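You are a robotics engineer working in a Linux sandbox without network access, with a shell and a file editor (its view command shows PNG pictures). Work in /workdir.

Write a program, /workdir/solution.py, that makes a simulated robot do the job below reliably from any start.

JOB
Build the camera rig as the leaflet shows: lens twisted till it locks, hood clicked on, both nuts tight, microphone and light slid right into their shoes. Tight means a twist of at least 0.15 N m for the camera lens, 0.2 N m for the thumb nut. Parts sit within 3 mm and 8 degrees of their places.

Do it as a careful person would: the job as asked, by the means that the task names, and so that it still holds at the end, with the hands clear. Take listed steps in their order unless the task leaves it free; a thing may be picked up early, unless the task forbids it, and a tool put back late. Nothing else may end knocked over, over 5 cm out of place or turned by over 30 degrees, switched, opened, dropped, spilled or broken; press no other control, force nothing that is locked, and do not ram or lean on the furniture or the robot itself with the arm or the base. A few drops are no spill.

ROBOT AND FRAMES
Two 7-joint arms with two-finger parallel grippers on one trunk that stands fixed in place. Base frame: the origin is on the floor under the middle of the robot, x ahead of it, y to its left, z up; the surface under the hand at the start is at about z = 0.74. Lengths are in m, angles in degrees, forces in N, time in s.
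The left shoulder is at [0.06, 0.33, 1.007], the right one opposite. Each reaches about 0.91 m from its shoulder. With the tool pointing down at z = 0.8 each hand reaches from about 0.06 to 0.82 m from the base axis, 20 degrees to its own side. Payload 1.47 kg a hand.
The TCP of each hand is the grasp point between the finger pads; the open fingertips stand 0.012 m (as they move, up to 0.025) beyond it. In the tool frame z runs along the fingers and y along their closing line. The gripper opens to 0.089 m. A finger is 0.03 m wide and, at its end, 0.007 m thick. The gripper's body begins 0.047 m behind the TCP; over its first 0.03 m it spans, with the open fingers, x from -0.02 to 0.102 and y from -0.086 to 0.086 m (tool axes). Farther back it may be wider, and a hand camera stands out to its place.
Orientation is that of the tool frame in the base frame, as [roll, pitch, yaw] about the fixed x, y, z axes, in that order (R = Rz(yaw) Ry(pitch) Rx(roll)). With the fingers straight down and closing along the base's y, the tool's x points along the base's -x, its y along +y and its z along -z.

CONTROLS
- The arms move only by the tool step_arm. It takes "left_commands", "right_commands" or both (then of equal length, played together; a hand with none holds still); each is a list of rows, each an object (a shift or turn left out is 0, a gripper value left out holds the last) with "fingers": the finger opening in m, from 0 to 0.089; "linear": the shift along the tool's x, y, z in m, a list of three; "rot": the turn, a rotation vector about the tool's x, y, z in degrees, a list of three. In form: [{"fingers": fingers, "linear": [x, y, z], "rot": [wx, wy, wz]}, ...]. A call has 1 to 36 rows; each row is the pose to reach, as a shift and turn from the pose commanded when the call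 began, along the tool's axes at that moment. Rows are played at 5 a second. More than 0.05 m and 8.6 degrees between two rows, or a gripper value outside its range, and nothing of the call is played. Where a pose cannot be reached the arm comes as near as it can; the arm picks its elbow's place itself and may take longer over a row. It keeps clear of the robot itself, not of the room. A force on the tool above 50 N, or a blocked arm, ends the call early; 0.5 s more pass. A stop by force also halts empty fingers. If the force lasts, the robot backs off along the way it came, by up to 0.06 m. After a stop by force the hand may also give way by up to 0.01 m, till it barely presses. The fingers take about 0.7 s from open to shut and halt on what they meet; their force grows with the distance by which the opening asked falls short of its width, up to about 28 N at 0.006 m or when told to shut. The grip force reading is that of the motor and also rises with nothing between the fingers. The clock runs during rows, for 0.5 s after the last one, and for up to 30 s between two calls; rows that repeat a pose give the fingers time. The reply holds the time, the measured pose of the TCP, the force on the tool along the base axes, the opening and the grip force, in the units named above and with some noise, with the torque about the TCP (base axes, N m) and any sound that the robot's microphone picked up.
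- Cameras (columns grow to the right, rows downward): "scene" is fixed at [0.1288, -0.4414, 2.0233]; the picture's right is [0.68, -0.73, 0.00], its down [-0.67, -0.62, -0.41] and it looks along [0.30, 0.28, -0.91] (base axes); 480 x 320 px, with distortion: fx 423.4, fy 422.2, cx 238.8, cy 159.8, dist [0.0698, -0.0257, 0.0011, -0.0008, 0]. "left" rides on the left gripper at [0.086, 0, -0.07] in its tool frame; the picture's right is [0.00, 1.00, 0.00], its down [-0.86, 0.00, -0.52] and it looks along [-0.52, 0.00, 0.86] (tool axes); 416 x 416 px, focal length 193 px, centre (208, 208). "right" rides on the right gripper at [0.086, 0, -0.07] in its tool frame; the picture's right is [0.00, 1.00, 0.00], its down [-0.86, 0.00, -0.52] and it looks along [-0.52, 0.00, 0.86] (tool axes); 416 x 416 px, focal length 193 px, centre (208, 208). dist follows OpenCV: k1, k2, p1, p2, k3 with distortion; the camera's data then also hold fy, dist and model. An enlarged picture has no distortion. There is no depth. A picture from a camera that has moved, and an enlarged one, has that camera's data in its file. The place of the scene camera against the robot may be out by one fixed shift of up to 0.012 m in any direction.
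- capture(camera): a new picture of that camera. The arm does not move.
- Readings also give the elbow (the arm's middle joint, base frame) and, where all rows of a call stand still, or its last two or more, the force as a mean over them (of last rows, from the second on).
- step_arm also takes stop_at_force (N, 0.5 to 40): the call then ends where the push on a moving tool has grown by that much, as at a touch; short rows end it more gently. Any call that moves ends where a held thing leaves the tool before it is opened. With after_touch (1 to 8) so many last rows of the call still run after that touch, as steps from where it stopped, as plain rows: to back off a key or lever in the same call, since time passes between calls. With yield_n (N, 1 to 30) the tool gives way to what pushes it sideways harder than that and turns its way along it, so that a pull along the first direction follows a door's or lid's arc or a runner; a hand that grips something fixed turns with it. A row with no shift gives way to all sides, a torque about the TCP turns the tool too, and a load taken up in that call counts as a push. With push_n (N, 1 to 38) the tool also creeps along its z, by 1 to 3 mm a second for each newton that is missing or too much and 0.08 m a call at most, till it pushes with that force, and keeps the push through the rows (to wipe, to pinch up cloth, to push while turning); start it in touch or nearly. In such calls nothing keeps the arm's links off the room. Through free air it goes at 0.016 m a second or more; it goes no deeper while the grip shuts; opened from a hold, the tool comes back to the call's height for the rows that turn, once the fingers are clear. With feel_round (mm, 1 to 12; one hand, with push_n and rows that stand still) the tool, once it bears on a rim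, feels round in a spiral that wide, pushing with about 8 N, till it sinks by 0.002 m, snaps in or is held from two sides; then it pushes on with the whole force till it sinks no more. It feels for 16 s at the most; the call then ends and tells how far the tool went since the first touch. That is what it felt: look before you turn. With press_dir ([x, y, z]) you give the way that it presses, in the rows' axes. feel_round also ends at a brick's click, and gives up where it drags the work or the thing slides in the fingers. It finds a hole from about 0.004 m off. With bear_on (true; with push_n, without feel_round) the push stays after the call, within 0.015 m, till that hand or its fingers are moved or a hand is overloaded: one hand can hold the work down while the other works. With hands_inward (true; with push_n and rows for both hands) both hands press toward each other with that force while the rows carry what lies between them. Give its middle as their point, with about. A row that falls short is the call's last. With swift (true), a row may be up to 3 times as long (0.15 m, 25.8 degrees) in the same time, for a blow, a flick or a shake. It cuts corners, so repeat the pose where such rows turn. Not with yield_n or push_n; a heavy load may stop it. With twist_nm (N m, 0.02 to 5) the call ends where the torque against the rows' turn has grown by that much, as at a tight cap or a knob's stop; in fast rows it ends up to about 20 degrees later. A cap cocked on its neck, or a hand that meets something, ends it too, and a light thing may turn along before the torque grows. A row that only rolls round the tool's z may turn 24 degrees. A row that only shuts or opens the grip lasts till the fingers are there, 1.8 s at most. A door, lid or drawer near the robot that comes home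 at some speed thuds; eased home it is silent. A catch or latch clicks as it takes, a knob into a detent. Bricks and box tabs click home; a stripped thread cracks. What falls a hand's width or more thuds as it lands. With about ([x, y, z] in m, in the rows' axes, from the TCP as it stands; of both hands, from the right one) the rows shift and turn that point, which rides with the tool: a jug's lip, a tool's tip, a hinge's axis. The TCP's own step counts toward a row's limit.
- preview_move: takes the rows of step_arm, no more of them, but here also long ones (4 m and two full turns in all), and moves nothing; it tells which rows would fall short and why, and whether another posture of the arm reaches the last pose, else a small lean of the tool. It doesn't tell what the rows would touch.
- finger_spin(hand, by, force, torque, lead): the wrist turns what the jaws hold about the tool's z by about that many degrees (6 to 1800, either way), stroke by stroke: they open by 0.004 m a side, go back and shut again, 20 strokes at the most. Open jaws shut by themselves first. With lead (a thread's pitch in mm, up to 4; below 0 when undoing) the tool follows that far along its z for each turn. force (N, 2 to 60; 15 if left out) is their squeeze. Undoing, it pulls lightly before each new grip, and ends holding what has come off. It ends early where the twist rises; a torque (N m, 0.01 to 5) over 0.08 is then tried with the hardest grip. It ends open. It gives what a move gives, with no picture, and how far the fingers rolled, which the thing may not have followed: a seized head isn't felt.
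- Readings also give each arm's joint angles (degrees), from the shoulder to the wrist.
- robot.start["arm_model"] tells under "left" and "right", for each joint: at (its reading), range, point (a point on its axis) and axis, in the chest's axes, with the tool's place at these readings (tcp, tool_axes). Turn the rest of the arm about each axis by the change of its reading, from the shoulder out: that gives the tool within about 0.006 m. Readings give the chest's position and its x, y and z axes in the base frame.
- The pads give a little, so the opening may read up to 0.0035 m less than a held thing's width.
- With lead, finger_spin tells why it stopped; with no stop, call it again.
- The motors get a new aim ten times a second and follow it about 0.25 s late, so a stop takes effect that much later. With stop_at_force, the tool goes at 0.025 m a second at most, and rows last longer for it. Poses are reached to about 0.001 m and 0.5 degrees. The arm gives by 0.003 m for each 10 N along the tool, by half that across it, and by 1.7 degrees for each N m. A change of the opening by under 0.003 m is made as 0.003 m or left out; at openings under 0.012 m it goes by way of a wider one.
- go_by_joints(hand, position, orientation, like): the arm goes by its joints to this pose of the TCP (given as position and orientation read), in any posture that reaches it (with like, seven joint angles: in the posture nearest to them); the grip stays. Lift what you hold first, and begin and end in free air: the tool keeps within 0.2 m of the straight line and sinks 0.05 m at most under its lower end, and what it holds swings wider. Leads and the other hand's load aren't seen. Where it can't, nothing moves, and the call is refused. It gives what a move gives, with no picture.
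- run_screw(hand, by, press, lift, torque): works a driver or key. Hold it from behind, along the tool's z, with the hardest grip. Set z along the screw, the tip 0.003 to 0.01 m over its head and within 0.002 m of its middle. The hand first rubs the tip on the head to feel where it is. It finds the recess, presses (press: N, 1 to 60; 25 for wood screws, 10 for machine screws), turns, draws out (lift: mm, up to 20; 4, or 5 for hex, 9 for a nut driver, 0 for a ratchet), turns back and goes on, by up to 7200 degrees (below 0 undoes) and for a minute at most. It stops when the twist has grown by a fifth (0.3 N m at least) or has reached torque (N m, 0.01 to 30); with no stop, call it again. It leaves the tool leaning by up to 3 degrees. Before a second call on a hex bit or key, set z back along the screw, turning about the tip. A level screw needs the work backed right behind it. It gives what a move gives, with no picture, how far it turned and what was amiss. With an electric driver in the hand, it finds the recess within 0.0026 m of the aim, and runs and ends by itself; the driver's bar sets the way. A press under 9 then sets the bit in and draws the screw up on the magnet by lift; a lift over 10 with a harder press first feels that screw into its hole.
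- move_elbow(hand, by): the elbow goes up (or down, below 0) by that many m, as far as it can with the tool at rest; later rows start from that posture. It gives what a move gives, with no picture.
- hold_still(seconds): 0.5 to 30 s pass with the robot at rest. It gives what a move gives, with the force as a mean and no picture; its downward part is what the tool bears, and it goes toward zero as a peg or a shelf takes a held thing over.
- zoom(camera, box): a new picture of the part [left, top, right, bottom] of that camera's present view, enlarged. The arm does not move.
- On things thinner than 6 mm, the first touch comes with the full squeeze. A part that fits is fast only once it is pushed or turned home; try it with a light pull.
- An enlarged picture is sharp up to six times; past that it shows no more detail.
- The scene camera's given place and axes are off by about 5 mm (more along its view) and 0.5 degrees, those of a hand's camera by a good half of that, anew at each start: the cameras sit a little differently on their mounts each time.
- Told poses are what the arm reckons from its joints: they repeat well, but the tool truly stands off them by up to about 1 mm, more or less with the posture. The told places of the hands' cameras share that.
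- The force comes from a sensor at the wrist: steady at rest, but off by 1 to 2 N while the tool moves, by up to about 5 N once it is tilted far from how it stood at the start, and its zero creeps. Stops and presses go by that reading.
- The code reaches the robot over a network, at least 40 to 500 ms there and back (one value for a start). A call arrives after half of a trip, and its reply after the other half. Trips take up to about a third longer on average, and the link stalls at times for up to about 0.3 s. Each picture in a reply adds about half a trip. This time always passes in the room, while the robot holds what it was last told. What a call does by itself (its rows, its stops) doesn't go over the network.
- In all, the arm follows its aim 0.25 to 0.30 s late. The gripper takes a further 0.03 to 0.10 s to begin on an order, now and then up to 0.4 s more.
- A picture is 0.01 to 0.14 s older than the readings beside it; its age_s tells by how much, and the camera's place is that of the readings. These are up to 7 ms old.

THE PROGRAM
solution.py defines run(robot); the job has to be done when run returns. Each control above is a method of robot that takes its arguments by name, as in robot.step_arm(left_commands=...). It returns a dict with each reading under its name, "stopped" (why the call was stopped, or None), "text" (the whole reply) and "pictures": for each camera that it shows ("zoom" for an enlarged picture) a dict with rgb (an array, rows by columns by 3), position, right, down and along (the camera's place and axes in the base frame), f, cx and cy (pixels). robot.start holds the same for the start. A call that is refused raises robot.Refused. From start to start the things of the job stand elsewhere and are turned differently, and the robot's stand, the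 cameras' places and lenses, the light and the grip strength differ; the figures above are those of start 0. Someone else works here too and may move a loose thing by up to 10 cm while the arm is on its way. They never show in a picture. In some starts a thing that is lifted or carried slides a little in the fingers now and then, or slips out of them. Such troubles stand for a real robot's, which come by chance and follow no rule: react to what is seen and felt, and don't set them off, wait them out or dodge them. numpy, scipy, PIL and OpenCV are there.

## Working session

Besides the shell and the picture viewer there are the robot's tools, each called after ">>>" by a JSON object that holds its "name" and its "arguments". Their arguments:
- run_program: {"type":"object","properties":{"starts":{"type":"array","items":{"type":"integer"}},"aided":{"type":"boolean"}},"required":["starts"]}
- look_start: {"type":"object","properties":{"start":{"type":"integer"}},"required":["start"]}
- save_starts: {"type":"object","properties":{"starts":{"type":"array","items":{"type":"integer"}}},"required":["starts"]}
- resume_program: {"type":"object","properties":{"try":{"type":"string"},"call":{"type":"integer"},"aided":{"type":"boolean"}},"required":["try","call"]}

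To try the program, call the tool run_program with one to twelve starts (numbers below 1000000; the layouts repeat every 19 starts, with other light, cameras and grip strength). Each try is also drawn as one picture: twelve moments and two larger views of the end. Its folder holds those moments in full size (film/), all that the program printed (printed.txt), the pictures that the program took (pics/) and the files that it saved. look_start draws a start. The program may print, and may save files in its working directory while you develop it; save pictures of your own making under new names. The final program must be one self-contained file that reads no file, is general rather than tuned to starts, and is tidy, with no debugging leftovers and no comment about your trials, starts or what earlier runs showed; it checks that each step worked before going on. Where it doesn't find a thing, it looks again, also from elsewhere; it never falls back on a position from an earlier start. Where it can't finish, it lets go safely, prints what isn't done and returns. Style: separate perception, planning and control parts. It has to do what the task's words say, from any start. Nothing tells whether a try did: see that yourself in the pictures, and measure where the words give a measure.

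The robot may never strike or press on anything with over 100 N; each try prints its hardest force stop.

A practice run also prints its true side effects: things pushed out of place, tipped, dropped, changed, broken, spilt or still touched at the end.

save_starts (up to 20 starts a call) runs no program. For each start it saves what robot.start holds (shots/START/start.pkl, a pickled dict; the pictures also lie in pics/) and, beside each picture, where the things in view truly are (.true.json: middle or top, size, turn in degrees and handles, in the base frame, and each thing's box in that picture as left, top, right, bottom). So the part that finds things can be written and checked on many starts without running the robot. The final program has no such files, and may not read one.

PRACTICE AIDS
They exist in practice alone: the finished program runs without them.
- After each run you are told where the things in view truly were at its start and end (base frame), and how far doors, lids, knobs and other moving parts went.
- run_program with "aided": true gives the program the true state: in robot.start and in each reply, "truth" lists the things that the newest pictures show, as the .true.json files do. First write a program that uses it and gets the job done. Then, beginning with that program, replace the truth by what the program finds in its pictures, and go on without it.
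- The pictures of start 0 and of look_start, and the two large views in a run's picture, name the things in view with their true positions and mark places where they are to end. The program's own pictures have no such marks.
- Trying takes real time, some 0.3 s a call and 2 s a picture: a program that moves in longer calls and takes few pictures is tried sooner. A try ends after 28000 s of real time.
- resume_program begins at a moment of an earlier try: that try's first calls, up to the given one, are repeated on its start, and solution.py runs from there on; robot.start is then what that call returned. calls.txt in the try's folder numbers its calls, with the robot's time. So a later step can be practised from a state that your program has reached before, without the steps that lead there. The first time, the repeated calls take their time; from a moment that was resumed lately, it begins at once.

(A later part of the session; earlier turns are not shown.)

```bash
cd /workdir; cat src/00_head.py src/10_shape.py src/15_things.py
```

```text
"""Builds the camera rig of the leaflet, step by step, with two arms and their hand cameras.

Parts of this file: geometry, models of the things, perception, planning, control, the job.
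Lengths are in metres, angles in degrees, poses are 4 x 4 matrices.
"""
import collections
import contextlib
import functools
import itertools

import cv2
import numpy as np
from scipy import ndimage
from scipy.spatial import ConvexHull, cKDTree
from scipy.spatial.transform import Rotation

MM = 0.001
TABLE_Z = 0.74
EX, EY, EZ = np.eye(3)


class Trouble(Exception):
    """A step did not work as planned."""


class Refusal(Trouble):
    """The robot refused a call; nothing moved."""


class WrongEnd(Trouble):
    """A part that looks the same from both ends was offered the wrong way round."""


# What ends a step: trouble, or a picture or a plan that can't be worked out.
FAULTS = (Trouble, ArithmeticError, LookupError, ValueError, cv2.error)


# ======================================================================================
# Geometry
# ======================================================================================

def unit(v):
    v = np.asarray(v, float)
    return v / np.maximum(np.linalg.norm(v, axis=-1, keepdims=True), 1e-12)


def pose(rotation=None, position=None):
    t = np.eye(4)
    if rotation is not None:
        t[:3, :3] = rotation
    if position is not None:
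        t[:3, 3] = position
    return t


def shift(x=0.0, y=0.0, z=0.0):
    return pose(position=(x, y, z))


def turn(axis, degrees):
    return pose(cv2.Rodrigues(unit(axis) * np.radians(degrees))[0])


def turn_about(point, axis, degrees):
    return shift(*point) @ turn(axis, degrees) @ shift(*-np.asarray(point))


def inverse(t):
    return pose(t[:3, :3].T, -t[:3, :3].T @ t[:3, 3])


def apply(t, points):
    return np.asarray(points) @ t[:3, :3].T + t[:3, 3]


def rotation_vector(t):
    return Rotation.from_matrix(t[:3, :3]).as_rotvec(degrees=True)


def small_motion(v):
    """The pose for a shift v[:3] and a rotation vector v[3:] in radians."""
    return pose(cv2.Rodrigues(np.array(v[3:6], float))[0], v[:3])


def difference(a, b):
    """Distance and angle between two poses."""
    return np.linalg.norm(a[:3, 3] - b[:3, 3]), np.linalg.norm(rotation_vector(inverse(a) @ b))


def blend(a, b, s):
    step = Rotation.from_rotvec(s * rotation_vector(inverse(a) @ b), degrees=True).as_matrix()
    return pose(a[:3, :3] @ step, (1 - s) * a[:3, 3] + s * b[:3, 3])


def flat_pose(x, y, yaw, z=TABLE_Z):
    return shift(x, y, z) @ turn(EZ, yaw)


def yaw_of(t):
    return np.degrees(np.arctan2(t[1, 0], t[0, 0]))


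def wrap(angle, period=360.0):
    return (angle + period / 2) % period - period / 2


def frame(y_axis, z_axis, position=(0, 0, 0)):
    z = unit(z_axis)
    x = unit(np.cross(y_axis, z))
    return pose(np.column_stack([x, np.cross(z, x), z]), position)


def raised(t, height):
    return shift(z=height) @ t


def moved(t, vector):
    return shift(*vector) @ t


def angle_between(a, b):
    return np.degrees(np.arccos(np.clip(unit(a) @ unit(b), -1, 1)))

# ======================================================================================
# Models of the things
# ======================================================================================

class Shape:
    """A thing as convex solids (which hide and collide) and edges (which are seen); built in mm."""

    SPACING = 1.5

    def __init__(self):
        self.solids, self.paints, self.colour = [], [], "dark"
        self.edges = np.zeros((0, 10))
        self.flanks = np.zeros((0, 8))

    def paint(self, colour):
        """Sets the colour of the solids that are added from here on."""
        self.colour = colour
        return self

    def solid(self, corners, at=np.eye(4)):
        self.solids.append(apply(at, np.asarray(corners, float) * MM))
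        self.paints.append(self.colour)
        return self

    def _edge(self, points, tangents, outward, rounding, at):
        ones = np.ones((len(points), 1))
        rows = np.hstack([apply(at, points * MM), ones * tangents @ at[:3, :3].T,
                          ones * outward @ at[:3, :3].T, ones * rounding * MM])
        self.edges = np.vstack([self.edges, rows])

    def line(self, a, b, outward=(0, 0, 0), rounding=0.0, at=np.eye(4)):
        a, b = np.array(a, float), np.array(b, float)
        length = np.linalg.norm(b - a)
        n = max(1, int(round(length / (self.SPACING * (1 + length / 150)))) - 1)
        s = (np.arange(n)[:, None] + 1) / (n + 1)
        self._edge(a + s * (b - a), unit(b - a), unit(outward), rounding, at)
        return self

    def circle(self, radius, z, at=np.eye(4)):
        a = np.linspace(0, 2 * np.pi, max(20, int(2 * np.pi * radius / self.SPACING)), endpoint=False)
        c, s = np.cos(a), np.sin(a)
        self._edge(np.column_stack([radius * c, radius * s, z + 0 * a]), np.column_stack([-s, c, 0 * a]),
                   np.zeros(3), 0.0, at)
        return self

    def box(self, xs, ys, zs, rounding=0.0, seen=True, at=np.eye(4)):
        low, high = np.sort([xs, ys, zs], 1).T
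        middle, half = (low + high) / 2, (high - low) / 2 - rounding
        signs = np.array(list(itertools.product((-1, 1), repeat=3)))
        self.solid([middle + s * (half + rounding * e) for s in signs for e in np.eye(3)], at)
        for s, e in itertools.product(signs, np.eye(3)):
            if seen and s @ e < 0:
                self.line(middle + s * half, middle + (s + 2 * e) * half, s + e, rounding, at)
        return self

    def prism(self, polygon, z0, z1, at=np.eye(4)):
        self.solid([(*p, z) for p in polygon for z in (z0, z1)], at)
        for a, b in zip(polygon, polygon[1:] + polygon[:1]):
            self.line((*a, z0), (*b, z0), at=at).line((*a, z1), (*b, z1), at=at).line((*a, z0), (*a, z1), at=at)
        return self

    def turned(self, profile, bore=0.0, at=np.eye(4)):
        """A convex body of revolution about z from (radius, z) pairs, with a bore if it is a ring."""
        a = np.linspace(0, 2 * np.pi, 25)
        rays = np.column_stack([np.cos(a), np.sin(a)])
        if bore:
            section = profile + [(bore + 0.3, profile[0][1]), (bore + 0.3, profile[-1][1])]
            for k in range(0, 24, 2):
                self.solid([(*(r * e), z) for r, z in section for e in rays[k:k + 3]], at)
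        else:
            self.solid([(*(r * e), z) for r, z in profile for e in rays[1:]], at)
        for (r0, z0), (r1, z1) in zip(profile, profile[1:]):
            n = max(1, int(round((z1 - z0) / self.SPACING)))
            rows = [[*apply(at, (0, 0, (z0 + s * (z1 - z0)) * MM)), *at[:3, 2], (r0 + s * (r1 - r0)) * MM,
                     (r0 - r1) / (z1 - z0)] for s in (np.arange(n) + 0.5) / n]
            self.flanks = np.vstack([self.flanks, rows])
        return self

    def cylinder(self, radius, z0, z1, bore=0.0, at=np.eye(4)):
        self.turned([(radius, z0), (radius, z1)], bore, at)
        for r, z in itertools.product([radius, bore] if bore else [radius], (z0, z1)):
            self.circle(r, z, at)
        return self

    def planes(self):
        """The faces of all solids as rows (normal, offset), and where each solid's rows begin."""
        faces = [np.unique(ConvexHull(s).equations.round(6), axis=0) for s in self.solids]
        return np.vstack(faces), np.cumsum([0] + [len(f) for f in faces[:-1]])

    def cloud(self):
        """Points all over the solids' faces."""
        points, spacing = [], 4 * MM
        for solid in self.solids:
            for a, b, c in solid[ConvexHull(solid).simplices]:
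                n = int(max(np.linalg.norm(b - a), np.linalg.norm(c - a)) / spacing) + 1
                u, v = np.nonzero(np.add.outer(np.arange(n + 1), np.arange(n + 1)) <= n)
                points.append(a + np.outer(u / n, b - a) + np.outer(v / n, c - a))
        points = np.vstack(points)
        points = points[np.argsort(-np.linalg.norm(points - points.mean(0), axis=1))]
        return points[np.unique(np.round(points / spacing), axis=0, return_index=True)[1]]

    def crossings(self, points, eyes, grown=0.0):
        """For each point and solid, how far along the line to the eye it leaves the solid; 0 if it misses."""
        planes, first = self.planes
        height = (points @ planes[:, :3].T + planes[:, 3] - grown).astype(np.float32)
        climb = ((eyes - points) @ planes[:, :3].T).astype(np.float32)
        meet = -height / np.where(np.abs(climb) < 1e-9, 1e-9, climb)
        enter = np.maximum.reduceat(np.where(climb <= -1e-9, meet, 0), first, axis=1)
        leave = np.minimum.reduceat(np.where(climb > -1e-9, meet, 1), first, axis=1)
        return np.where(np.maximum(enter, 0) < np.minimum(leave, 1), leave, 0)

    def holds(self, points):
        """Which points lie well inside the solids."""
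        return self.crossings(points, points + MM * EZ, -MM).any(1)

    def hides(self, points, eye, grown):
        """Which points lie behind the solids, grown by that much, as seen from the eye."""
        corners = np.vstack(self.solids)
        ray = np.where(eye == points, 1e-9, eye - points)
        ends = np.stack([corners.min(0) - abs(grown) - points, corners.max(0) + abs(grown) - points]) / ray
        hidden = np.maximum(ends.min(0).max(1), 0) < np.minimum(ends.max(0).min(1), 1)
        if hidden.any():
            hidden[hidden] = self.crossings(points[hidden], eye, grown).any(1)
        return hidden

    def contours(self, eye):
        """All points that may make an edge from the eye, the directions across them, and which do."""
        p, outward, rounding = self.edges[:, :3], self.edges[:, 6:9], self.edges[:, 9:]
        across = np.cross(self.edges[:, 3:6], unit(p - eye))
        oblique = np.linalg.norm(across, axis=1) > 0.25
        across = unit(across)
        side = np.sum(across * outward, 1, keepdims=True)
        on_contour = np.abs(side) > 0.72
        points, normals = [p + rounding * np.where(on_contour, across * np.sign(side), outward)], [across]
        valid = [oblique & (on_contour | (rounding < 0.7 * MM))[:, 0]]
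        centre, axis, radius, slope = np.split(self.flanks, [3, 6, 7], axis=1)
        height = np.sum((eye - centre) * axis, 1, keepdims=True)
        radial = eye - centre - height * axis
        c = (radius - slope * height) / np.maximum(np.linalg.norm(radial, axis=1, keepdims=True), 1e-9)
        for way in (-1, 1):
            e = c * unit(radial) + way * np.sqrt(np.maximum(1 - c * c, 0)) * np.cross(axis, unit(radial))
            points.append(centre + radius * e)
            normals.append(unit(e + slope * axis))
            valid.append(np.abs(c[:, 0]) < 0.9)
        return np.vstack(points), np.vstack(normals), np.concatenate(valid)

    def outline(self, eye):
        """The edge points that show from the eye, each with the direction across its edge."""
        points, normals, keep = self.contours(eye)
        keep[keep] = ~self.hides(points[keep], eye, -0.25 * MM)
        return points[keep], normals[keep]



ALONG_X = pose(np.column_stack([EY, EZ, EX]))
ALONG_Y = pose(np.column_stack([EX, EZ, -EY]))
SIDES = (-1, 1)


def base_shape():
    s = Shape().paint("slate").box((-130, 130), (-52.5, 52.5), (1, 13), 2.6).paint("red")
    section = [(0, 13), (4, 13), (4, 21.75), (1.4, 21.75), (0, 18.55)]
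    for y, half_x, half_y, arm in ((-17.5, 56.5, 22.5, 12), (32.5, 34.5, 11.5, 8)):
        for i, j in itertools.product(SIDES, SIDES):
            s.prism([(i * (half_x + u), z) for u, z in section], -y - j * (half_y - arm), -y - j * (half_y + 4), ALONG_Y)
            s.prism([(y + j * (half_y + u), z) for u, z in section], i * (half_x - arm), i * (half_x + 4), ALONG_X)
    for i in SIDES:
        at = shift(i * 0.108, -0.0175)
        s.paint("metal").turned([(3.8, 13), (3.8, 105.2), (3, 106.8)], at=at).circle(3.8, 13, at).circle(3, 106.8, at)
    return s


def camera_shape():
    s = Shape().paint("metal").box((-56, 56), (-33, 33), (0, 44), 4)
    s.paint("dark").box((-56, 56), (-22.5, 10.5), (4, 44.1), seen=False)
    for y in (-22.5, 10.5):
        s.line((-52, y, 44.1), (52, y, 44.1))
    s.box((-9, 9), (-6, 6), (44, 44.4))
    for x, radius, height in ((-42, 4.6, 35), (-25, 7.5, 34.5), (36, 8.5, 34.5)):
        s.cylinder(radius, 33, height, at=shift(x * MM, 0, 0.022) @ turn(EX, -90))
    return s.paint("metal").cylinder(27, 44, 50, 20.3)


def lens_shape():
    s = Shape().paint("metal").cylinder(20, 0, 4.8)
    s.paint("dark").cylinder(27, 4.8, 40.8).turned([(27.4, 17.3), (27.4, 32.3)]).cylinder(24.4, 40.8, 46.5)
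    s.paint("red").cylinder(27.1, 35.6, 37.6)
    return s.circle(23.2, 47.3).paint("glass").cylinder(17.9, 47.2, 47.4)


def hood_shape():
    return Shape().cylinder(28.95, 0, 21.8, 24.85)


def battery_shape():
    s = Shape().paint("blue").box((-33.9, 33.9), (-10.9, 10.9), (0, 50), 2.7).paint("print")
    return s.box((-25, 25), (-11, 11), (29.5, 37.5), seen=False)


def grip_shape():
    s = Shape().paint("wood").turned([(14.1, 0), (16.1, 18.5), (16.85, 37), (16.1, 55.5), (14.1, 73.8)])
    return s.circle(14.1, 0).circle(14.1, 73.8).circle(4.25, 0).circle(4.25, 73.8)


def bar_shape():
    s = Shape().paint("slate").box((-125, 125), (-25, 25), (0, 8.9), 0.65).paint("metal")
    for i in SIDES:
        s.circle(4.45, 0, shift(i * 0.108)).circle(4.45, 8.9, shift(i * 0.108))
        at = shift(i * 0.048)
        s.box((-14.6, 14.6), (20.4, 24.3), (8.9, 15.7), at=at)
        for k in SIDES:
            s.prism([(k * 14.6, -1), (k * 14.6, 20.4), (k * 6.8, 20.4), (k * 6.8, 3.2), (k * 8.8, -1)], 12.6, 15.7, at)
            s.box((k * 10.6, k * 14.6), (-1, 20.4), (8.9, 12.6), seen=False, at=at)
            s.line((k * 14.6, -1, 8.9), (k * 14.6, 20.4, 8.9), at=at)
    return s


def nut_shape():
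    return Shape().paint("red").cylinder(13.45, 0, 13.8).circle(4.15, 0).circle(4.15, 13.8)


def foot_shape(y):
    outline = [(-10, y - 10), (10, y - 10), (10, y + 8.5), (8.5, y + 10), (-8.5, y + 10), (-10, y + 8.5)]
    return Shape().prism(outline, 0, 3).box((-6, 6), (y - 7.3, y + 7.3), (3, 13.4))


def microphone_shape():
    at = shift(z=0.0233) @ turn(EX, -90)
    s = foot_shape(3.3).cylinder(9.9, 7.35, 39.1, at=at).paint("red").cylinder(10, 12.1, 15.4, at=at)
    foam = [(6.55, -38.9), (9.75, -38), (12.1, -35.7), (12.95, -32.5), (12.95, 5.3), (12.5, 6.7), (11.6, 7.35)]
    return s.paint("foam").turned(foam, at=at)


def light_shape():
    s = foot_shape(-0.3).box((-34.9, 34.9), (-4.3, 11.6), (13.2, 59.8), 1.7)
    s.paint("panel").box((-30.3, 30.3), (-4.5, -4.3), (17, 58)).paint("dark")
    s.box((-34.9, 34.9), (-11.9, -4.3), (13.2, 17))
    for i in SIDES:
        s.box((i * 31.8, i * 34.9), (-11.9, -4.3), (17, 51.6)).box((i * 28.2, i * 31.8), (-11.9, -8.9), (17, 49.6))
    return s


def filter_shape():
    plate = [(-28, 0), (28, 0), (30.9, 2.9), (30.9, 43.6), (-30.9, 43.6), (-30.9, 2.9)]
    return Shape().paint("amber").prism(plate, -1.6, 1.6, ALONG_Y).box((-11.6, 11.6), (-1.6, 1.6), (43.6, 59.4))


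def filter_in_block_shape():
    return filter_shape().paint("wood").box((-42, 42), (-18, 18), (-4, 14), seen=False)


def finger_tip(gap):
    """How far the fingertips stand beyond the TCP at an opening."""
    return np.sqrt(0.055 ** 2 - (gap / 2 - 0.008935) ** 2) - 0.030039


def gripper_boxes(gap):
    """The +y half of the gripper as boxes in the tool frame: x, y and z spans and a margin, in mm."""
    g, t = gap / 2 / MM, finger_tip(gap) / MM
    return [((-16, 16), (g, g + 6.5), (t - 42, t - 3), 1), ((-13, 13), (g, g + 6.5), (t - 3, t), 1),
            ((-8, 8), (g + 6, g + 13), (t - 45, t - 9), 1.5), ((-14, 14), (g, g + 20), (t - 60, t - 42), 3),
            ((-8, 8), (g, g + 32), (t - 72, t - 52), 4), ((-8, 8), (min(g, 14), g + 44), (t - 104, t - 64), 5),
            ((-24, 24), (0, 51), (-80, -47), 5), ((-38, 38), (0, 51), (-150, -80), 6),
            ((-57, -33), (0, 16), (-122, -84), 6), ((70, 106), (0, 14), (-105, -66), 6),
            ((30, 90), (0, 14), (-135, -95), 6), ((-42, 42), (0, 42), (-290, -150), 8)]


@functools.cache
def gripper_shape(gap):
    s = Shape()
    for (xs, ys, zs, _), side in itertools.product(gripper_boxes(gap)[:7], SIDES):
        s.box(xs, side * np.array(ys), zs, seen=False)
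    return s


class Pinch:
    """A pair of opposite faces to take a thing by; in mm.

    The fingertips pass the middle by one of the depths. The cost marks pinches that hold less well. The
    tool may come from the angles round the pinch's axis, and lean about the thing's x.
    """

    def __init__(self, middle, axis, width, depths, cost=0.0, angles=range(-165, 181, 15), leans=(0,)):
        self.middle, self.axis, self.width = np.array(middle) * MM, axis, width * MM
        self.depths, self.cost, self.angles, self.leans = np.array(depths) * MM, cost, angles, leans


class Kind:
    """A kind of part: its shape, its pinches, its symmetry about z, and the ways it can rest.

    The first rest is the one it is laid out in: raised by its holder, if it has one, which may hide some of it.
    The leanings are all attitudes, some degrees apart, for when it lies on other things. Let go on the table
    at the tilts under topples, it falls into its first and its second rest. A mirrored kind looks the same from both
    ends; a two-ended one also works either way round.
    """

    def __init__(self, shape, pinches, fold=1, tipped=(), holder=0.0, with_holder=None, topples=(),
                 mirrored=False, two_ended=False):
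        self.shape, self.pinches, self.fold = shape, pinches, fold
        self.holder, self.with_holder, self.topples = holder, with_holder, topples
        self.mirrored, self.two_ended = mirrored, two_ended
        self.round = fold > 2
        self.cloud = shape.cloud
        corners = np.vstack(shape.solids)
        self.middle = (corners.min(0) + corners.max(0)) / 2
        self.radius = np.linalg.norm(corners - self.middle, axis=1).max()
        self.twins = [turn(EZ, 360 * k / fold) for k in range(fold)]
        self.rests = [shift(z=holder)] + [self.lying(turn(axis, degrees)) for axis, degrees in tipped]
        farthest = 90 if mirrored else max([abs(degrees) for _, degrees in tipped], default=0)
        self.leanings = [self.lying(turn(EX, tilt) @ turn(EZ, spin)) for tilt in range(0, farthest + 18, 18)
                         for spin in np.arange(0, 1 if self.round else 360 / fold, 18 / max(np.sin(np.radians(tilt)), 0.05))]
        self.end_over = turn_about(self.middle, EX, 180)

    def alike(self, where):
        """The poses that are all the same as one; what is two-ended may be taken either way once it is tipped."""
        ends = [where, where @ self.end_over] if self.two_ended and where[2, 2] < 0.7 else [where]
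        return [end @ twin for end in ends for twin in self.twins]

    def lying(self, attitude):
        rest = attitude @ shift(*-self.middle)
        return raised(rest, -apply(rest, self.cloud)[:, 2].min())

    def stands(self, present):
        """The ways to set it on the bare table, the best first, as a rest and a lean on that to let go in."""
        rests = self.rests[bool(self.holder):]
        stands = [(rest, np.eye(4)) for k, rest in enumerate(rests) if k < 2 or angle_between(rest[2, :3], present[2, :3]) < 20]
        for k, tilt in enumerate(self.topples):
            stands.insert(2 * k + 1, (rests[k], inverse(rests[k]) @ self.lying(turn(EX, tilt))))
        return stands

    def shape_at(self, resting):
        in_holder = resting[2, 2] > 0.97 and abs(resting[2, 3] % TABLE_Z - self.holder) < 0.003
        return self.with_holder if self.with_holder and in_holder else self.shape


def filter_pinches():
    """By its tab; on edge, by its faces; lying flat or aslant, by two opposite edges."""
    pinches = [Pinch((0, 0, 53), EY, 3.2, (6.5,)), Pinch((0, 0, 53), EX, 23.2, (6.5,), 1.5), Pinch((0, 0, 22), EY, 3.2, (-9,), 2)]
    for x, z, axis, width, cost in [(0, 21, EX, 61.8, 2), (0, 10, EX, 61.8, 3), (0, 36, EX, 61.8, 3), (0, 56, EX, 23.2, 3),
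                                    (0, 29.7, EZ, 59.4, 3), (-29, 21.8, EZ, 43.6, 4), (29, 21.8, EZ, 43.6, 4)]:
        angles = [90 * axis[0] + face + slant for face in (0, -180) for slant in range(-30, 31, 15)]
        pinches.append(Pinch((x, 0, z), axis, width, (4, 1.9, 0.8), cost, angles))
    return pinches


def make_kinds():
    return {
        "base": Kind(base_shape(), [Pinch((0, 30.5, 17), EX, 77, (3.4,)), Pinch((0, 30.5, 17), EX, 77, (1.5,), 1, (-8, 8))]),
        "battery": Kind(battery_shape(), [Pinch((0, 0, 34), EY, 22, (8,)), Pinch((0, 0, 34), EX, 68, (8,), 0.5),
                                          Pinch((0, 0, 25), EX, 68, (2, 7), 1), Pinch((0, 0, 25), EZ, 50, (7,), 1)],
                        2, [(EX, 90), (EY, 90)]),
        "camera": Kind(camera_shape(), [Pinch((5.5, 0, 26), EY, 66, (12,)), Pinch((-45, 19, 22), EZ, 44, (11,)),
                                        Pinch((45, 19, 22), EZ, 44, (11,)), Pinch((-45, -19, 22), EZ, 44, (11,), 1),
                                        Pinch((45, -19, 22), EZ, 44, (11,), 1)],
                       1, [(EX, 90), (EX, -90), (EX, 180), (EY, 90), (EY, -90)]),
        "lens": Kind(lens_shape(), [Pinch((0, 0, 27), EY, 54, (12, 7))], 12, [(EX, 90), (EX, 180)]),
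        "hood": Kind(hood_shape(), [Pinch((0, 0, 14), EY, 58, (9, 6, 2.5))], 12, [(EX, 90), (EX, 180)],
                     mirrored=True),
        "grip": Kind(grip_shape(), [Pinch((0, 0, 42), EY, 32, (11, 8))], 12, [(EX, 90)], two_ended=True),
        "bar": Kind(bar_shape(), [Pinch((0, 0, 4.5), EY, 50, (2.5,), 2)]
                    + [Pinch((x, 0, 4.5), EY, 50, (7.5, 5), abs(x) / 40, range(-30, 31, 15), (0, -8, 8, -15, 15))
                       for x in (0, -24, 24, -48, 48)],
                    1, [(EX, 0), (EX, 180)], 0.014),
        "nut": Kind(nut_shape(), [Pinch((0, 0, 8), EY, 27, (4.5,)), Pinch((0, 0, 5), EY, 27, (2.5,), 2)],
                    12, [(EX, 90), (EX, 180)], topples=(30, 105), mirrored=True),
        "microphone": Kind(microphone_shape(), [Pinch((0, -6, 23.3), EX, 26, (9, 4)), Pinch((0, 31, 23.3), EZ, 20, (7,), 2)],
                           1, [(EY, 95), (EY, -95), (EY, 180)]),
        "light": Kind(light_shape(), [Pinch((0, 0, 30), EX, 70, (13, 4, -6)), Pinch((0, 3.6, 46), EY, 16, (8,), 1)],
                      1, [(EX, 90), (EX, -90), (EY, 90), (EY, -90), (EX, 180)]),
        "filter": Kind(filter_shape(), filter_pinches(), 2, [(EX, 90), (EY, 0), (EY, 90), (EY, 141), (EY, 180)],
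                       0.004, filter_in_block_shape()),
    }


class Thing:
    """One part and what is known of it.

    Its seat is its place on its host, the part that takes it; entry leads from there to where it first enters
    the host. Its carrier is the hand that holds it, the host it has entered, or None if it lies loose; local
    is its pose on that carrier. It is done once its joint has been finished and checked.
    """

    def __init__(self, name, kind, host=None, seat=None, entry=None):
        self.name, self.kind, self.host, self.seat, self.entry = name, kind, host, seat, entry
        self.carrier, self.local, self.width = None, np.eye(4), None
        self.found, self.done, self.last_seen = False, False, None

    @property
    def pose(self):
        return self.local if self.carrier is None else self.carrier.pose @ self.local

    @property
    def fitted(self):
        return isinstance(self.carrier, Thing)

    @property
    def shape(self):
        return self.kind.shape if self.carrier else self.kind.shape_at(self.local)

    @property
    def known(self):
        return self.carrier.known if self.fitted else self.found

    def lose(self):
        self.last_seen = self.middle()
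        self.local, self.carrier, self.found, self.done = self.pose, None, False, False

    def take(self, hand, where):
        if not isinstance(self.carrier, Hand):
            self.last_seen = self.middle()
        self.put(where, hand)
        self.width = hand.gap

    def put(self, where, carrier=None):
        self.carrier, self.found = carrier, True
        self.local = where if carrier is None else inverse(carrier.pose) @ where

    def propped(self):
        """Whether it lies on something other than the table or its own holder."""
        middle, up = self.middle()[2] - TABLE_Z, self.pose[2, :3]
        return not any(abs(apply(rest, self.kind.middle)[2] - middle) < 4 * MM and
                       any(angle_between((rest @ twin)[2, :3], up) < 16 for twin in self.kind.twins) for rest in self.kind.rests)

    def ground(self):
        """Keeps a loose thing from being reckoned lower than the table."""
        self.put(raised(self.pose, max(TABLE_Z - apply(self.pose, self.kind.cloud)[:, 2].min(), 0)))

    def depth(self):
        return self.carrier.depth() + 1 if self.fitted else 0

    def middle(self):
        return apply(self.pose, self.kind.middle)

    def cloud(self):
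        return apply(self.pose, self.shape.cloud)

    def surroundings(self):
        return self.middle() + 1.15 * (self.cloud() - self.middle()) + 0.012 * unit(self.cloud() - self.middle())

    def goal(self):
        return self.host.pose @ self.seat

    def misfit(self):
        """How far it is from its seat: along its way in, across that, and in degrees."""
        offset, outward = inverse(self.goal()) @ self.pose, unit(self.entry)
        gap = apply(offset, self.kind.middle) - self.kind.middle
        angle = angle_between(offset[:3, 2], EZ) if self.kind.round else min(
            difference(offset, twin)[1] for twin in self.kind.twins)
        return gap @ outward, np.linalg.norm(np.cross(gap, outward)), angle

    def has_entered(self):
        return np.all(np.less(self.misfit(), (np.linalg.norm(self.entry), 3 * MM, 8)))

    def is_home(self):
        return np.all(np.less(self.misfit(), (2 * MM, 2.5 * MM, 6)))


class Hand:
    """One arm's last readings. aim is the pose it was last told, mount the told place of its camera in the
    tool frame, flaw how the camera truly sits against that, and tint how it shows the gripper's grey."""

    def __init__(self, name):
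        self.name, self.side = name, 1 if name == "left" else -1
        self.pose = self.aim = self.joints = self.gap = self.force = self.torque = self.mount = self.other = None
        self.flaw, self.tint = np.eye(4), None

    def moment(self, point, axis):
        """The torque on the hand about an axis through a point."""
        return (self.torque + np.cross(self.pose[:3, 3] - point, self.force)) @ axis


class World:
    """All that is known: hands, parts, points on other things (clutter) and points of bare table.

    On the base, x runs along it and -y is the lens side.
    """

    def __init__(self):
        self.hands = left, right = Hand("left"), Hand("right")
        left.other, right.other = right, left
        self.clutter, self.bare = np.zeros((0, 3)), np.zeros((0, 2))
        kinds, self.things = make_kinds(), {}
        for name, host, seat, entry in [
                ("base", None, None, 0),
                ("battery", "base", shift(0, 0.0325, 0.013), 7 * EZ),
                ("camera", "base", shift(0, 0.0045, 0.046) @ turn(EX, 90), 7 * EY),
                ("lens", "camera", shift(z=0.0452), 4 * EZ),
                ("hood", "lens", shift(z=0.041), 5 * EZ),
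                ("left grip", "base", shift(-0.108, -0.0175, 0.013), 90 * EZ),
                ("right grip", "base", shift(0.108, -0.0175, 0.013), 90 * EZ),
                ("bar", "base", shift(0, -0.0175, 0.087), 18 * EZ),
                ("left nut", "base", shift(-0.108, -0.0175, 0.096), 9 * EZ),
                ("right nut", "base", shift(0.108, -0.0175, 0.096), 9 * EZ),
                ("microphone", "bar", shift(-0.048, 0.0071, 0.009), -17 * EY),
                ("light", "bar", shift(0.048, 0.0107, 0.009), -17 * EY),
                ("filter", "light", shift(0, -0.0065, 0.017), 30 * EZ)]:
            self.things[name] = Thing(name, kinds[name.split()[-1]], self.things.get(host), seat, entry * MM)
        self.base = self.things["base"]

    def known(self):
        return [thing for thing in self.things.values() if thing.known]

    def lost(self):
        return [thing for thing in self.things.values() if not thing.known and not thing.fitted]

    def loose(self):
        return [thing for thing in self.known() if thing.carrier is None]

    def movable(self):
        """The parts that a knock could shift: loose ones, and fitted ones that nothing holds fast."""
        held_by = {"lens": "lens", "hood": "hood", "camera": "bar", "grip": "bar", "bar": "left nut", "nut": "bar"}
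        fast = [t for t in self.known() for name, holder in held_by.items() if t.name.endswith(name) and self.things[holder].done]
        return [t for t in self.known() if t.host and (t.carrier is None or t.done and t not in fast)]

    def riders(self, host):
        """All that is fitted to a thing, or to that again."""
        direct = [thing for thing in self.things.values() if thing.carrier is host]
        return direct + [rider for thing in direct for rider in self.riders(thing)]

    def load(self, hand):
        return next((thing for thing in self.things.values() if thing.carrier is hand), None)

    def pair_up(self):
        """Of two loose parts alike, the one farther left is to go left."""
        for kind in ("grip", "nut"):
            left, right = self.things["left " + kind], self.things["right " + kind]
            if left in self.loose() and right in self.loose() and left.middle()[1] < right.middle()[1]:
                left.local, right.local = right.local, left.local
```

```bash
cd /workdir; cat src/45_plan.py | head -300
```

```text
# ======================================================================================
# Planning: clearances, grasps and ways
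# ======================================================================================

GATE_Z = 1.0
WIDEST = 0.088
DOWN = pose(np.diag([-1.0, 1.0, -1.0]))


@functools.cache
def gripper_arrays(gap):
    spans = np.array([box[:3] for box in gripper_boxes(gap)]) * MM
    return spans.mean(2), np.ptp(spans, axis=2) / 2, np.array([box[3] for box in gripper_boxes(gap)]) * MM


def clearance(tool, gap, points, table=True):
    """How far the gripper keeps from the points and the table beyond its margins, up to 0.02."""
    middle, half, margin = gripper_arrays(round(gap, 3))
    p = (points - tool[:3, 3]) @ tool[:3, :3]
    p[:, 1] = np.abs(p[:, 1])
    p = p[(np.abs(p[:, 0] - 0.025) < 0.11) & (p[:, 1] < 0.12) & (np.abs(p[:, 2] + 0.135) < 0.185)]
    least = 0.02
    if len(p):
        least = (np.linalg.norm(np.maximum(np.abs(p[:, None] - middle) - half, 0), axis=2) - margin).min()
    if table:
        up = tool[2, :3] * (1, -np.sign(tool[2, 1]), 1)
        least = min(least, (tool[2, 3] + middle @ up - half @ np.abs(up) - 1.5 * margin - TABLE_Z).min())
    return min(least, 0.02)


def gripper_cloud(tool, gap):
    """Points along the edges and over the faces of a gripper, with its margins."""
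    middle, half, margin = gripper_arrays(round(gap, 3))
    points = []
    for m, h in zip(middle, half + margin[:, None]):
        grid = np.stack(np.meshgrid(*[np.linspace(-1, 1, int(a / 0.007) + 2) for a in h]), -1).reshape(-1, 3)
        points.append(m + h * grid[np.abs(grid).max(1) == 1])
    points = np.vstack(points)
    return apply(tool, np.vstack([points, points * (1, -1, 1)]))


def in_between(poses, stride=0.02, sweep=20):
    """The poses with more between them."""
    result = [poses[0]]
    for a, b in zip(poses, poses[1:]):
        n = int(max(np.array(difference(a, b)) / (stride, sweep))) + 1
        result += [blend(a, b, (k + 1) / n) for k in range(n)]
    return result


class Grasp:
    """A way to hold a thing: the tool's pose in the thing's frame, the width between the pads, a cost."""

    def __init__(self, tool, width, cost=0.0):
        self.tool, self.width, self.cost = tool, width, cost

    def opening(self, room):
        return min(self.width + room, WIDEST)


@functools.cache
def grasps_of(kind, pinches=None):
    """The grasps that the pinches allow without the gripper touching the thing elsewhere."""
    found = []
    for pinch in pinches or kind.pinches:
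        first = -EY if pinch.axis[2] else -EZ
        for angle, flip, lean, (rank, depth) in itertools.product(
                [a for a in pinch.angles if a >= 0 or not kind.round], SIDES, pinch.leans, enumerate(pinch.depths)):
            tool = (shift(*pinch.middle) @ turn(EX, lean) @ frame(flip * pinch.axis, turn(pinch.axis, angle)[:3, :3] @ first)
                    @ shift(z=depth - finger_tip(pinch.width)))
            if clearance(tool, min(pinch.width + 0.008, WIDEST), kind.cloud, False) > 0:
                found.append(Grasp(tool, pinch.width, pinch.cost + 0.5 * rank + abs(lean) / 8))
    return found


class Reach:
    """A checked way for a hand: poses from a gate in free air inward, and the posture at the gate."""

    def __init__(self, hand, poses, joints, gap):
        self.hand, self.poses, self.joints, self.gap = hand, poses, joints, gap
        self.grasp, self.twin = None, np.eye(4)


class Site:
    """Where a thing is to go.

    way lists its poses there, from outside in, as moves in its seat's frame. slants is the span of angles
    that the tool may make with the seat's z.
    """

    def __init__(self, seat, way, exact=False, slants=(0, 180)):
        self.seat, self.way, self.exact, self.slants = seat, way, exact, slants

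    def tools(self, grasp, twin):
        return [self.seat @ move @ twin @ grasp.tool for move in self.way]


def table_site(where, lean=np.eye(4)):
    up = inverse(where)[:3, 2]
    return Site(where, [shift(*up * height) @ lean for height in (0.04, 0.015, 0)])


def rig_site(thing):
    """A part's place on the rig, with the way in."""
    def along(axis, *distances):
        return [shift(*axis * d * MM) for d in distances]

    shoe = [shift(0, -0.0235, 0.03), shift(0, -0.0235, 0.005), shift(0, -0.0235, 0), np.eye(4)]
    ways = {"battery": along(EZ, 45, 13, 0), "camera": along(EY, 45, 13, 0),
            "lens": along(EZ, 28, 9, 0) + [turn(EZ, -40)], "hood": along(EZ, 28, 10, 0),
            "grip": along(EZ, 125, 99, 0), "bar": along(EZ, 50, 25, 0), "nut": along(EZ, 50, 36, 0),
            "microphone": shoe, "light": shoe, "filter": [shift(0, -0.003, 0.07), shift(0, -0.003, 0.047), np.eye(4)]}
    kind = thing.name.split()[-1]
    return Site(thing.goal(), ways[kind], True, {"nut": (0, 8), "hood": (20, 52)}.get(kind, (0, 180)))


class Planner:
    """Finds grasps, ways and viewpoints that the arms can reach and that keep clear of all that is known."""

    PICK_ROOMS, RELEASE_ROOM = (0.018, 0.01), 0.009

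    def __init__(self, world, start):
        self.world = world
        self.kin = {hand: Kinematics(start, hand.name) for hand in world.hands}
        self.homes, self.shunned, self.reserved = {}, [], np.zeros((0, 3))
        for hand in world.hands:
            home = shift(0.33, 0.42 * hand.side, 1.1) @ turn(EZ, 180) @ DOWN
            self.homes[hand] = Reach(hand, [home], self.kin[hand].best(home)[0], WIDEST)

    def obstacles(self, without=None):
        standing = [t for t in self.world.known() if t is not without and not isinstance(t.carrier, Hand)]
        return np.vstack([self.world.clutter] + [t.cloud() for t in standing])

    def links(self, hand, joints):
        """Points along the middle of an arm, from the shoulder to the wrist."""
        tool, places = self.kin[hand].forward(joints)
        places = np.vstack([places, apply(tool, (0, 0, -0.22))])
        return np.vstack([np.linspace(a, b, 6) for a, b in zip(places, places[1:])])

    def separation(self, hand, joints, gap, other_joints, other_gap):
        """How far the two arms keep from each other in these postures, beyond their margins."""
        tools = self.kin[hand].forward(joints)[0], self.kin[hand.other].forward(other_joints)[0]
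        links = self.links(hand, joints), self.links(hand.other, other_joints)
        least = cKDTree(links[0]).query(links[1])[0].min() - 0.15
        if np.linalg.norm(tools[0][:3, 3] - tools[1][:3, 3]) > 0.5:
            return least
        clouds = gripper_cloud(tools[0], gap), gripper_cloud(tools[1], other_gap)
        return min(least, clearance(tools[0], gap, clouds[1], False),
                   *(cKDTree(links[k]).query(clouds[1 - k][::4])[0].min() - 0.075 for k in (0, 1)))

    def ease(self, hand, tool):
        return self.kin[hand].best(tool)[1]

    def postures(self, hand, poses, last=None):
        """Postures along poses that end in the easiest one; None where the arm can't follow."""
        chain = [self.kin[hand].best(poses[-1], last, 3)[0]]
        for tool in in_between(poses, 0.05)[-2::-1]:
            if chain[0] is None:
                break
            joints = self.kin[hand].best(tool, chain[0], 40)[0]
            chain.insert(0, joints if joints is not None and Kinematics.leap(joints, chain[0]) < 45 else None)
        return None if chain[0] is None else chain

    def gate(self, hand, tool):
        """A pose in free air over a pose, drawn toward the shoulder where that is far."""
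        inward = unit((self.kin[hand].shoulder - tool[:3, 3]) * (1, 1, 0))
        gates = [moved(tool, pull * inward + max(GATE_Z - tool[2, 3], 0) * EZ) for pull in np.arange(0, 0.2, 0.04)]
        return min(enumerate(gates), key=lambda g: self.ease(hand, g[1]) + 0.7 * g[0])[1]

    def eased(self, hand):
        """A hand's pose a little higher, and turned so that its joints come back from their ends."""
        kin = self.kin[hand]
        tool = kin.forward(np.clip(hand.joints, *(kin.limits + (25, -25)).T))[0]
        return pose(tool[:3, :3], hand.pose[:3, 3] + 0.02 * EZ)

    def reach(self, hand, poses, gap, points):
        """Checks a way inward from the gate over its first pose."""
        poses = [self.gate(hand, poses[0])] + list(poses)
        if any(clearance(tool, gap, points) < 0 for tool in in_between(poses)):
            return None
        chain = self.postures(hand, poses)
        return chain and Reach(hand, poses, chain[0], gap)

    def swing_is_free(self, hand, start, end):
        """Whether an arm, with its load, can go between two postures by its joints.

        A margin that is not kept where the arm stands now need only not shrink.
        """
        points, load = self.obstacles(), self.world.load(hand)
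        tree = cKDTree(points)

        def room(joints):
            tool = self.kin[hand].forward(joints)[0]
            return np.array([clearance(tool, hand.gap, points) - 0.012, tree.query(self.links(hand, joints))[0].min() - 0.09,
                             self.separation(hand, joints, hand.gap, hand.other.joints, hand.other.gap),
                             tree.query(apply(tool @ load.local, load.kind.cloud[::7]))[0].min() - 0.025 if load else 1])

        least = np.minimum(room(hand.joints) - 0.001, 0)
        return all((room(joints) >= least).all() for joints in np.linspace(start, end, int(np.abs(end - start).max() / 10) + 3)[1:-1])

    def routes(self, reach):
        """Free ways by the joints to a reach's gate, the shortest first, each as a list of (pose, posture)."""
        hand, kin = reach.hand, self.kin[reach.hand]
        home, middle = self.homes[hand], (hand.joints + reach.joints) / 2
        halfway = kin.forward(middle)[0]
        stops = [(moved(halfway, (0.45 - halfway[0, 3], 0, 1.1 - halfway[2, 3])), middle), (home.poses[0], middle),
                 (moved(home.poses[0], (0.1, -0.2 * hand.side, 0.05)), middle)]
        escapes = [(moved(hand.pose, (dx, dy * hand.side, dz)), hand.joints)
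                   for dy, dz, dx in itertools.product((0.15, 0), (0, 0.14), (0, -0.08, 0.1))]
        for stages in [[]] + [[stop] for stop in stops + escapes] + [[e, (home.poses[0], home.joints)] for e in escapes]:
            route = [(tool, kin.best(tool, near, 3)[0]) for tool, near in stages] + [(reach.poses[0], reach.joints)]
            postures = [hand.joints] + [joints for _, joints in route]
            if all(b is not None and self.swing_is_free(hand, a, b) for a, b in zip(postures, postures[1:])):
                yield route

    def load_room(self, thing, where, tree):
        """How far a thing at a pose keeps from the table and from the points of a tree."""
        cloud = apply(where, thing.kind.cloud[::4])
        return min(tree.query(cloud, distance_upper_bound=0.05)[0].min(), cloud[:, 2].min() - TABLE_Z + 0.005)

    def low_ways(self, hand, target):
        """Straight ways that take a laden hand to a pose just over the things, turning it one way or the other."""
        load, points, start = self.world.load(hand), self.obstacles(), hand.aim
        tree = cKDTree(points)

        def is_free(tool):
            from_ends = min(np.linalg.norm((tool - end)[:2, 3]) for end in (start, target))
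            return (self.load_room(load, tool @ load.local, tree) > min(0.006 + 0.6 * from_ends, 0.025)
                    and clearance(tool, hand.gap, points) > min(0.4 * from_ends - 0.001, 0.012))

        for detour in (0, 180) if difference(start, target)[1] > 100 else (0,):
            for lifts in sorted(itertools.product(np.arange(0, 0.15, 0.02), repeat=2), key=sum):
                a, b = raised(start, lifts[0]), raised(target, lifts[1])
                middle = blend(a, b, 0.5)
                way = [a, turn_about(middle[:3, 3], EZ, detour) @ middle, b, target]
                if all(map(is_free, in_between(way, 0.012, 6)[1:])):
                    yield way
                    break

    # ---- taking and placing

    def rate(self, hand, tools, gap, points):
        """The cost of standing at some poses: awkward postures, little room, a tilted tool, failures there."""
        if max(tool[2, 2] for tool in tools) > -0.05:
            return np.inf
        room = 0.02
        for tool in tools:
            room = min(room, clearance(tool, gap, points))
            if room < 0:
                return np.inf
        failures = sum(h is hand and np.all(np.less(difference(bad, tool), (0.02, 20)))
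                       for h, bad in self.shunned for tool in (tools[0], tools[-1]))
        return (max(self.ease(hand, tool) for tool in tools) + max(1 - room / 0.006, 0)
                + 1.5 * (1 + tools[-1][2, 2]) + failures)

    def pick_costs(self, thing, where, hand, grasp, points):
        """The ways to take a thing with a grasp, as (cost, tool pose, opening), the best first."""
        options = []
        for tool in np.array(thing.kind.alike(where)) @ grasp.tool:
            shuts_over_table = clearance(tool, grasp.width, points[:0]) > -0.0025
            for rank, room in enumerate(self.PICK_ROOMS if shuts_over_table else ()):
                cost = self.rate(hand, [tool], grasp.opening(room), points) + rank
                if cost < np.inf:
                    options.append((cost + grasp.cost, tool, grasp.opening(room)))
                    break
        return sorted(options, key=lambda o: o[0])

    def pick_reach(self, hand, grasp, options, points, onward):
        """A way to one of the picks; those are liked from which the hand turns little to its onward pose."""
        for _, tool, gap in sorted(options, key=lambda o: o[0] + difference(o[1], onward)[1] / 90)[:4]:
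            reach = self.reach(hand, [tool @ shift(z=-0.085), tool], gap, points)
            if reach and self.reach(hand, [raised(tool, 0.09), raised(tool, 0.002)], grasp.opening(0.003), points):
                reach.grasp = grasp
                return reach
        return None

    def still_fits(self, reach, tool):
        """Whether a planned pick can be shifted to the pose that a closer look calls for."""
        distance, angle = difference(reach.poses[-1], tool)
        return (distance < 0.02 and angle < 20 and self.ease(reach.hand, tool) < np.inf
                and min(clearance(tool @ shift(z=-back), reach.gap, self.obstacles()) for back in (0, 0.02)) > -0.002)

    def place_costs(self, thing, site, hand, grasp, points):
        """The ways to bring a thing to a site with a grasp, as (cost, twin), the best first."""
        options = []
        for twin in thing.kind.twins:
            tools = site.tools(grasp, twin)
            if site.slants[0] <= angle_between(tools[-1][:3, 2], -site.seat[:3, 2]) <= site.slants[1]:
                options.append((self.rate(hand, tools[:0:-1], grasp.opening(self.RELEASE_ROOM), points), twin))
        return sorted((o for o in options if o[0] < np.inf), key=lambda o: o[0])

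    def place_reach(self, site, hand, grasp, options, points, coming=None):
        """A way to one of the placings; those are liked to which the hand turns little from a pose it comes from."""
        gap = grasp.opening(self.RELEASE_ROOM)
        if coming is not None:
            options = sorted(options, key=lambda o: o[0] + difference(site.tools(grasp, o[1])[0], coming)[1] / 90)
        for _, twin in options[:4]:
            tools = site.tools(grasp, twin)
```

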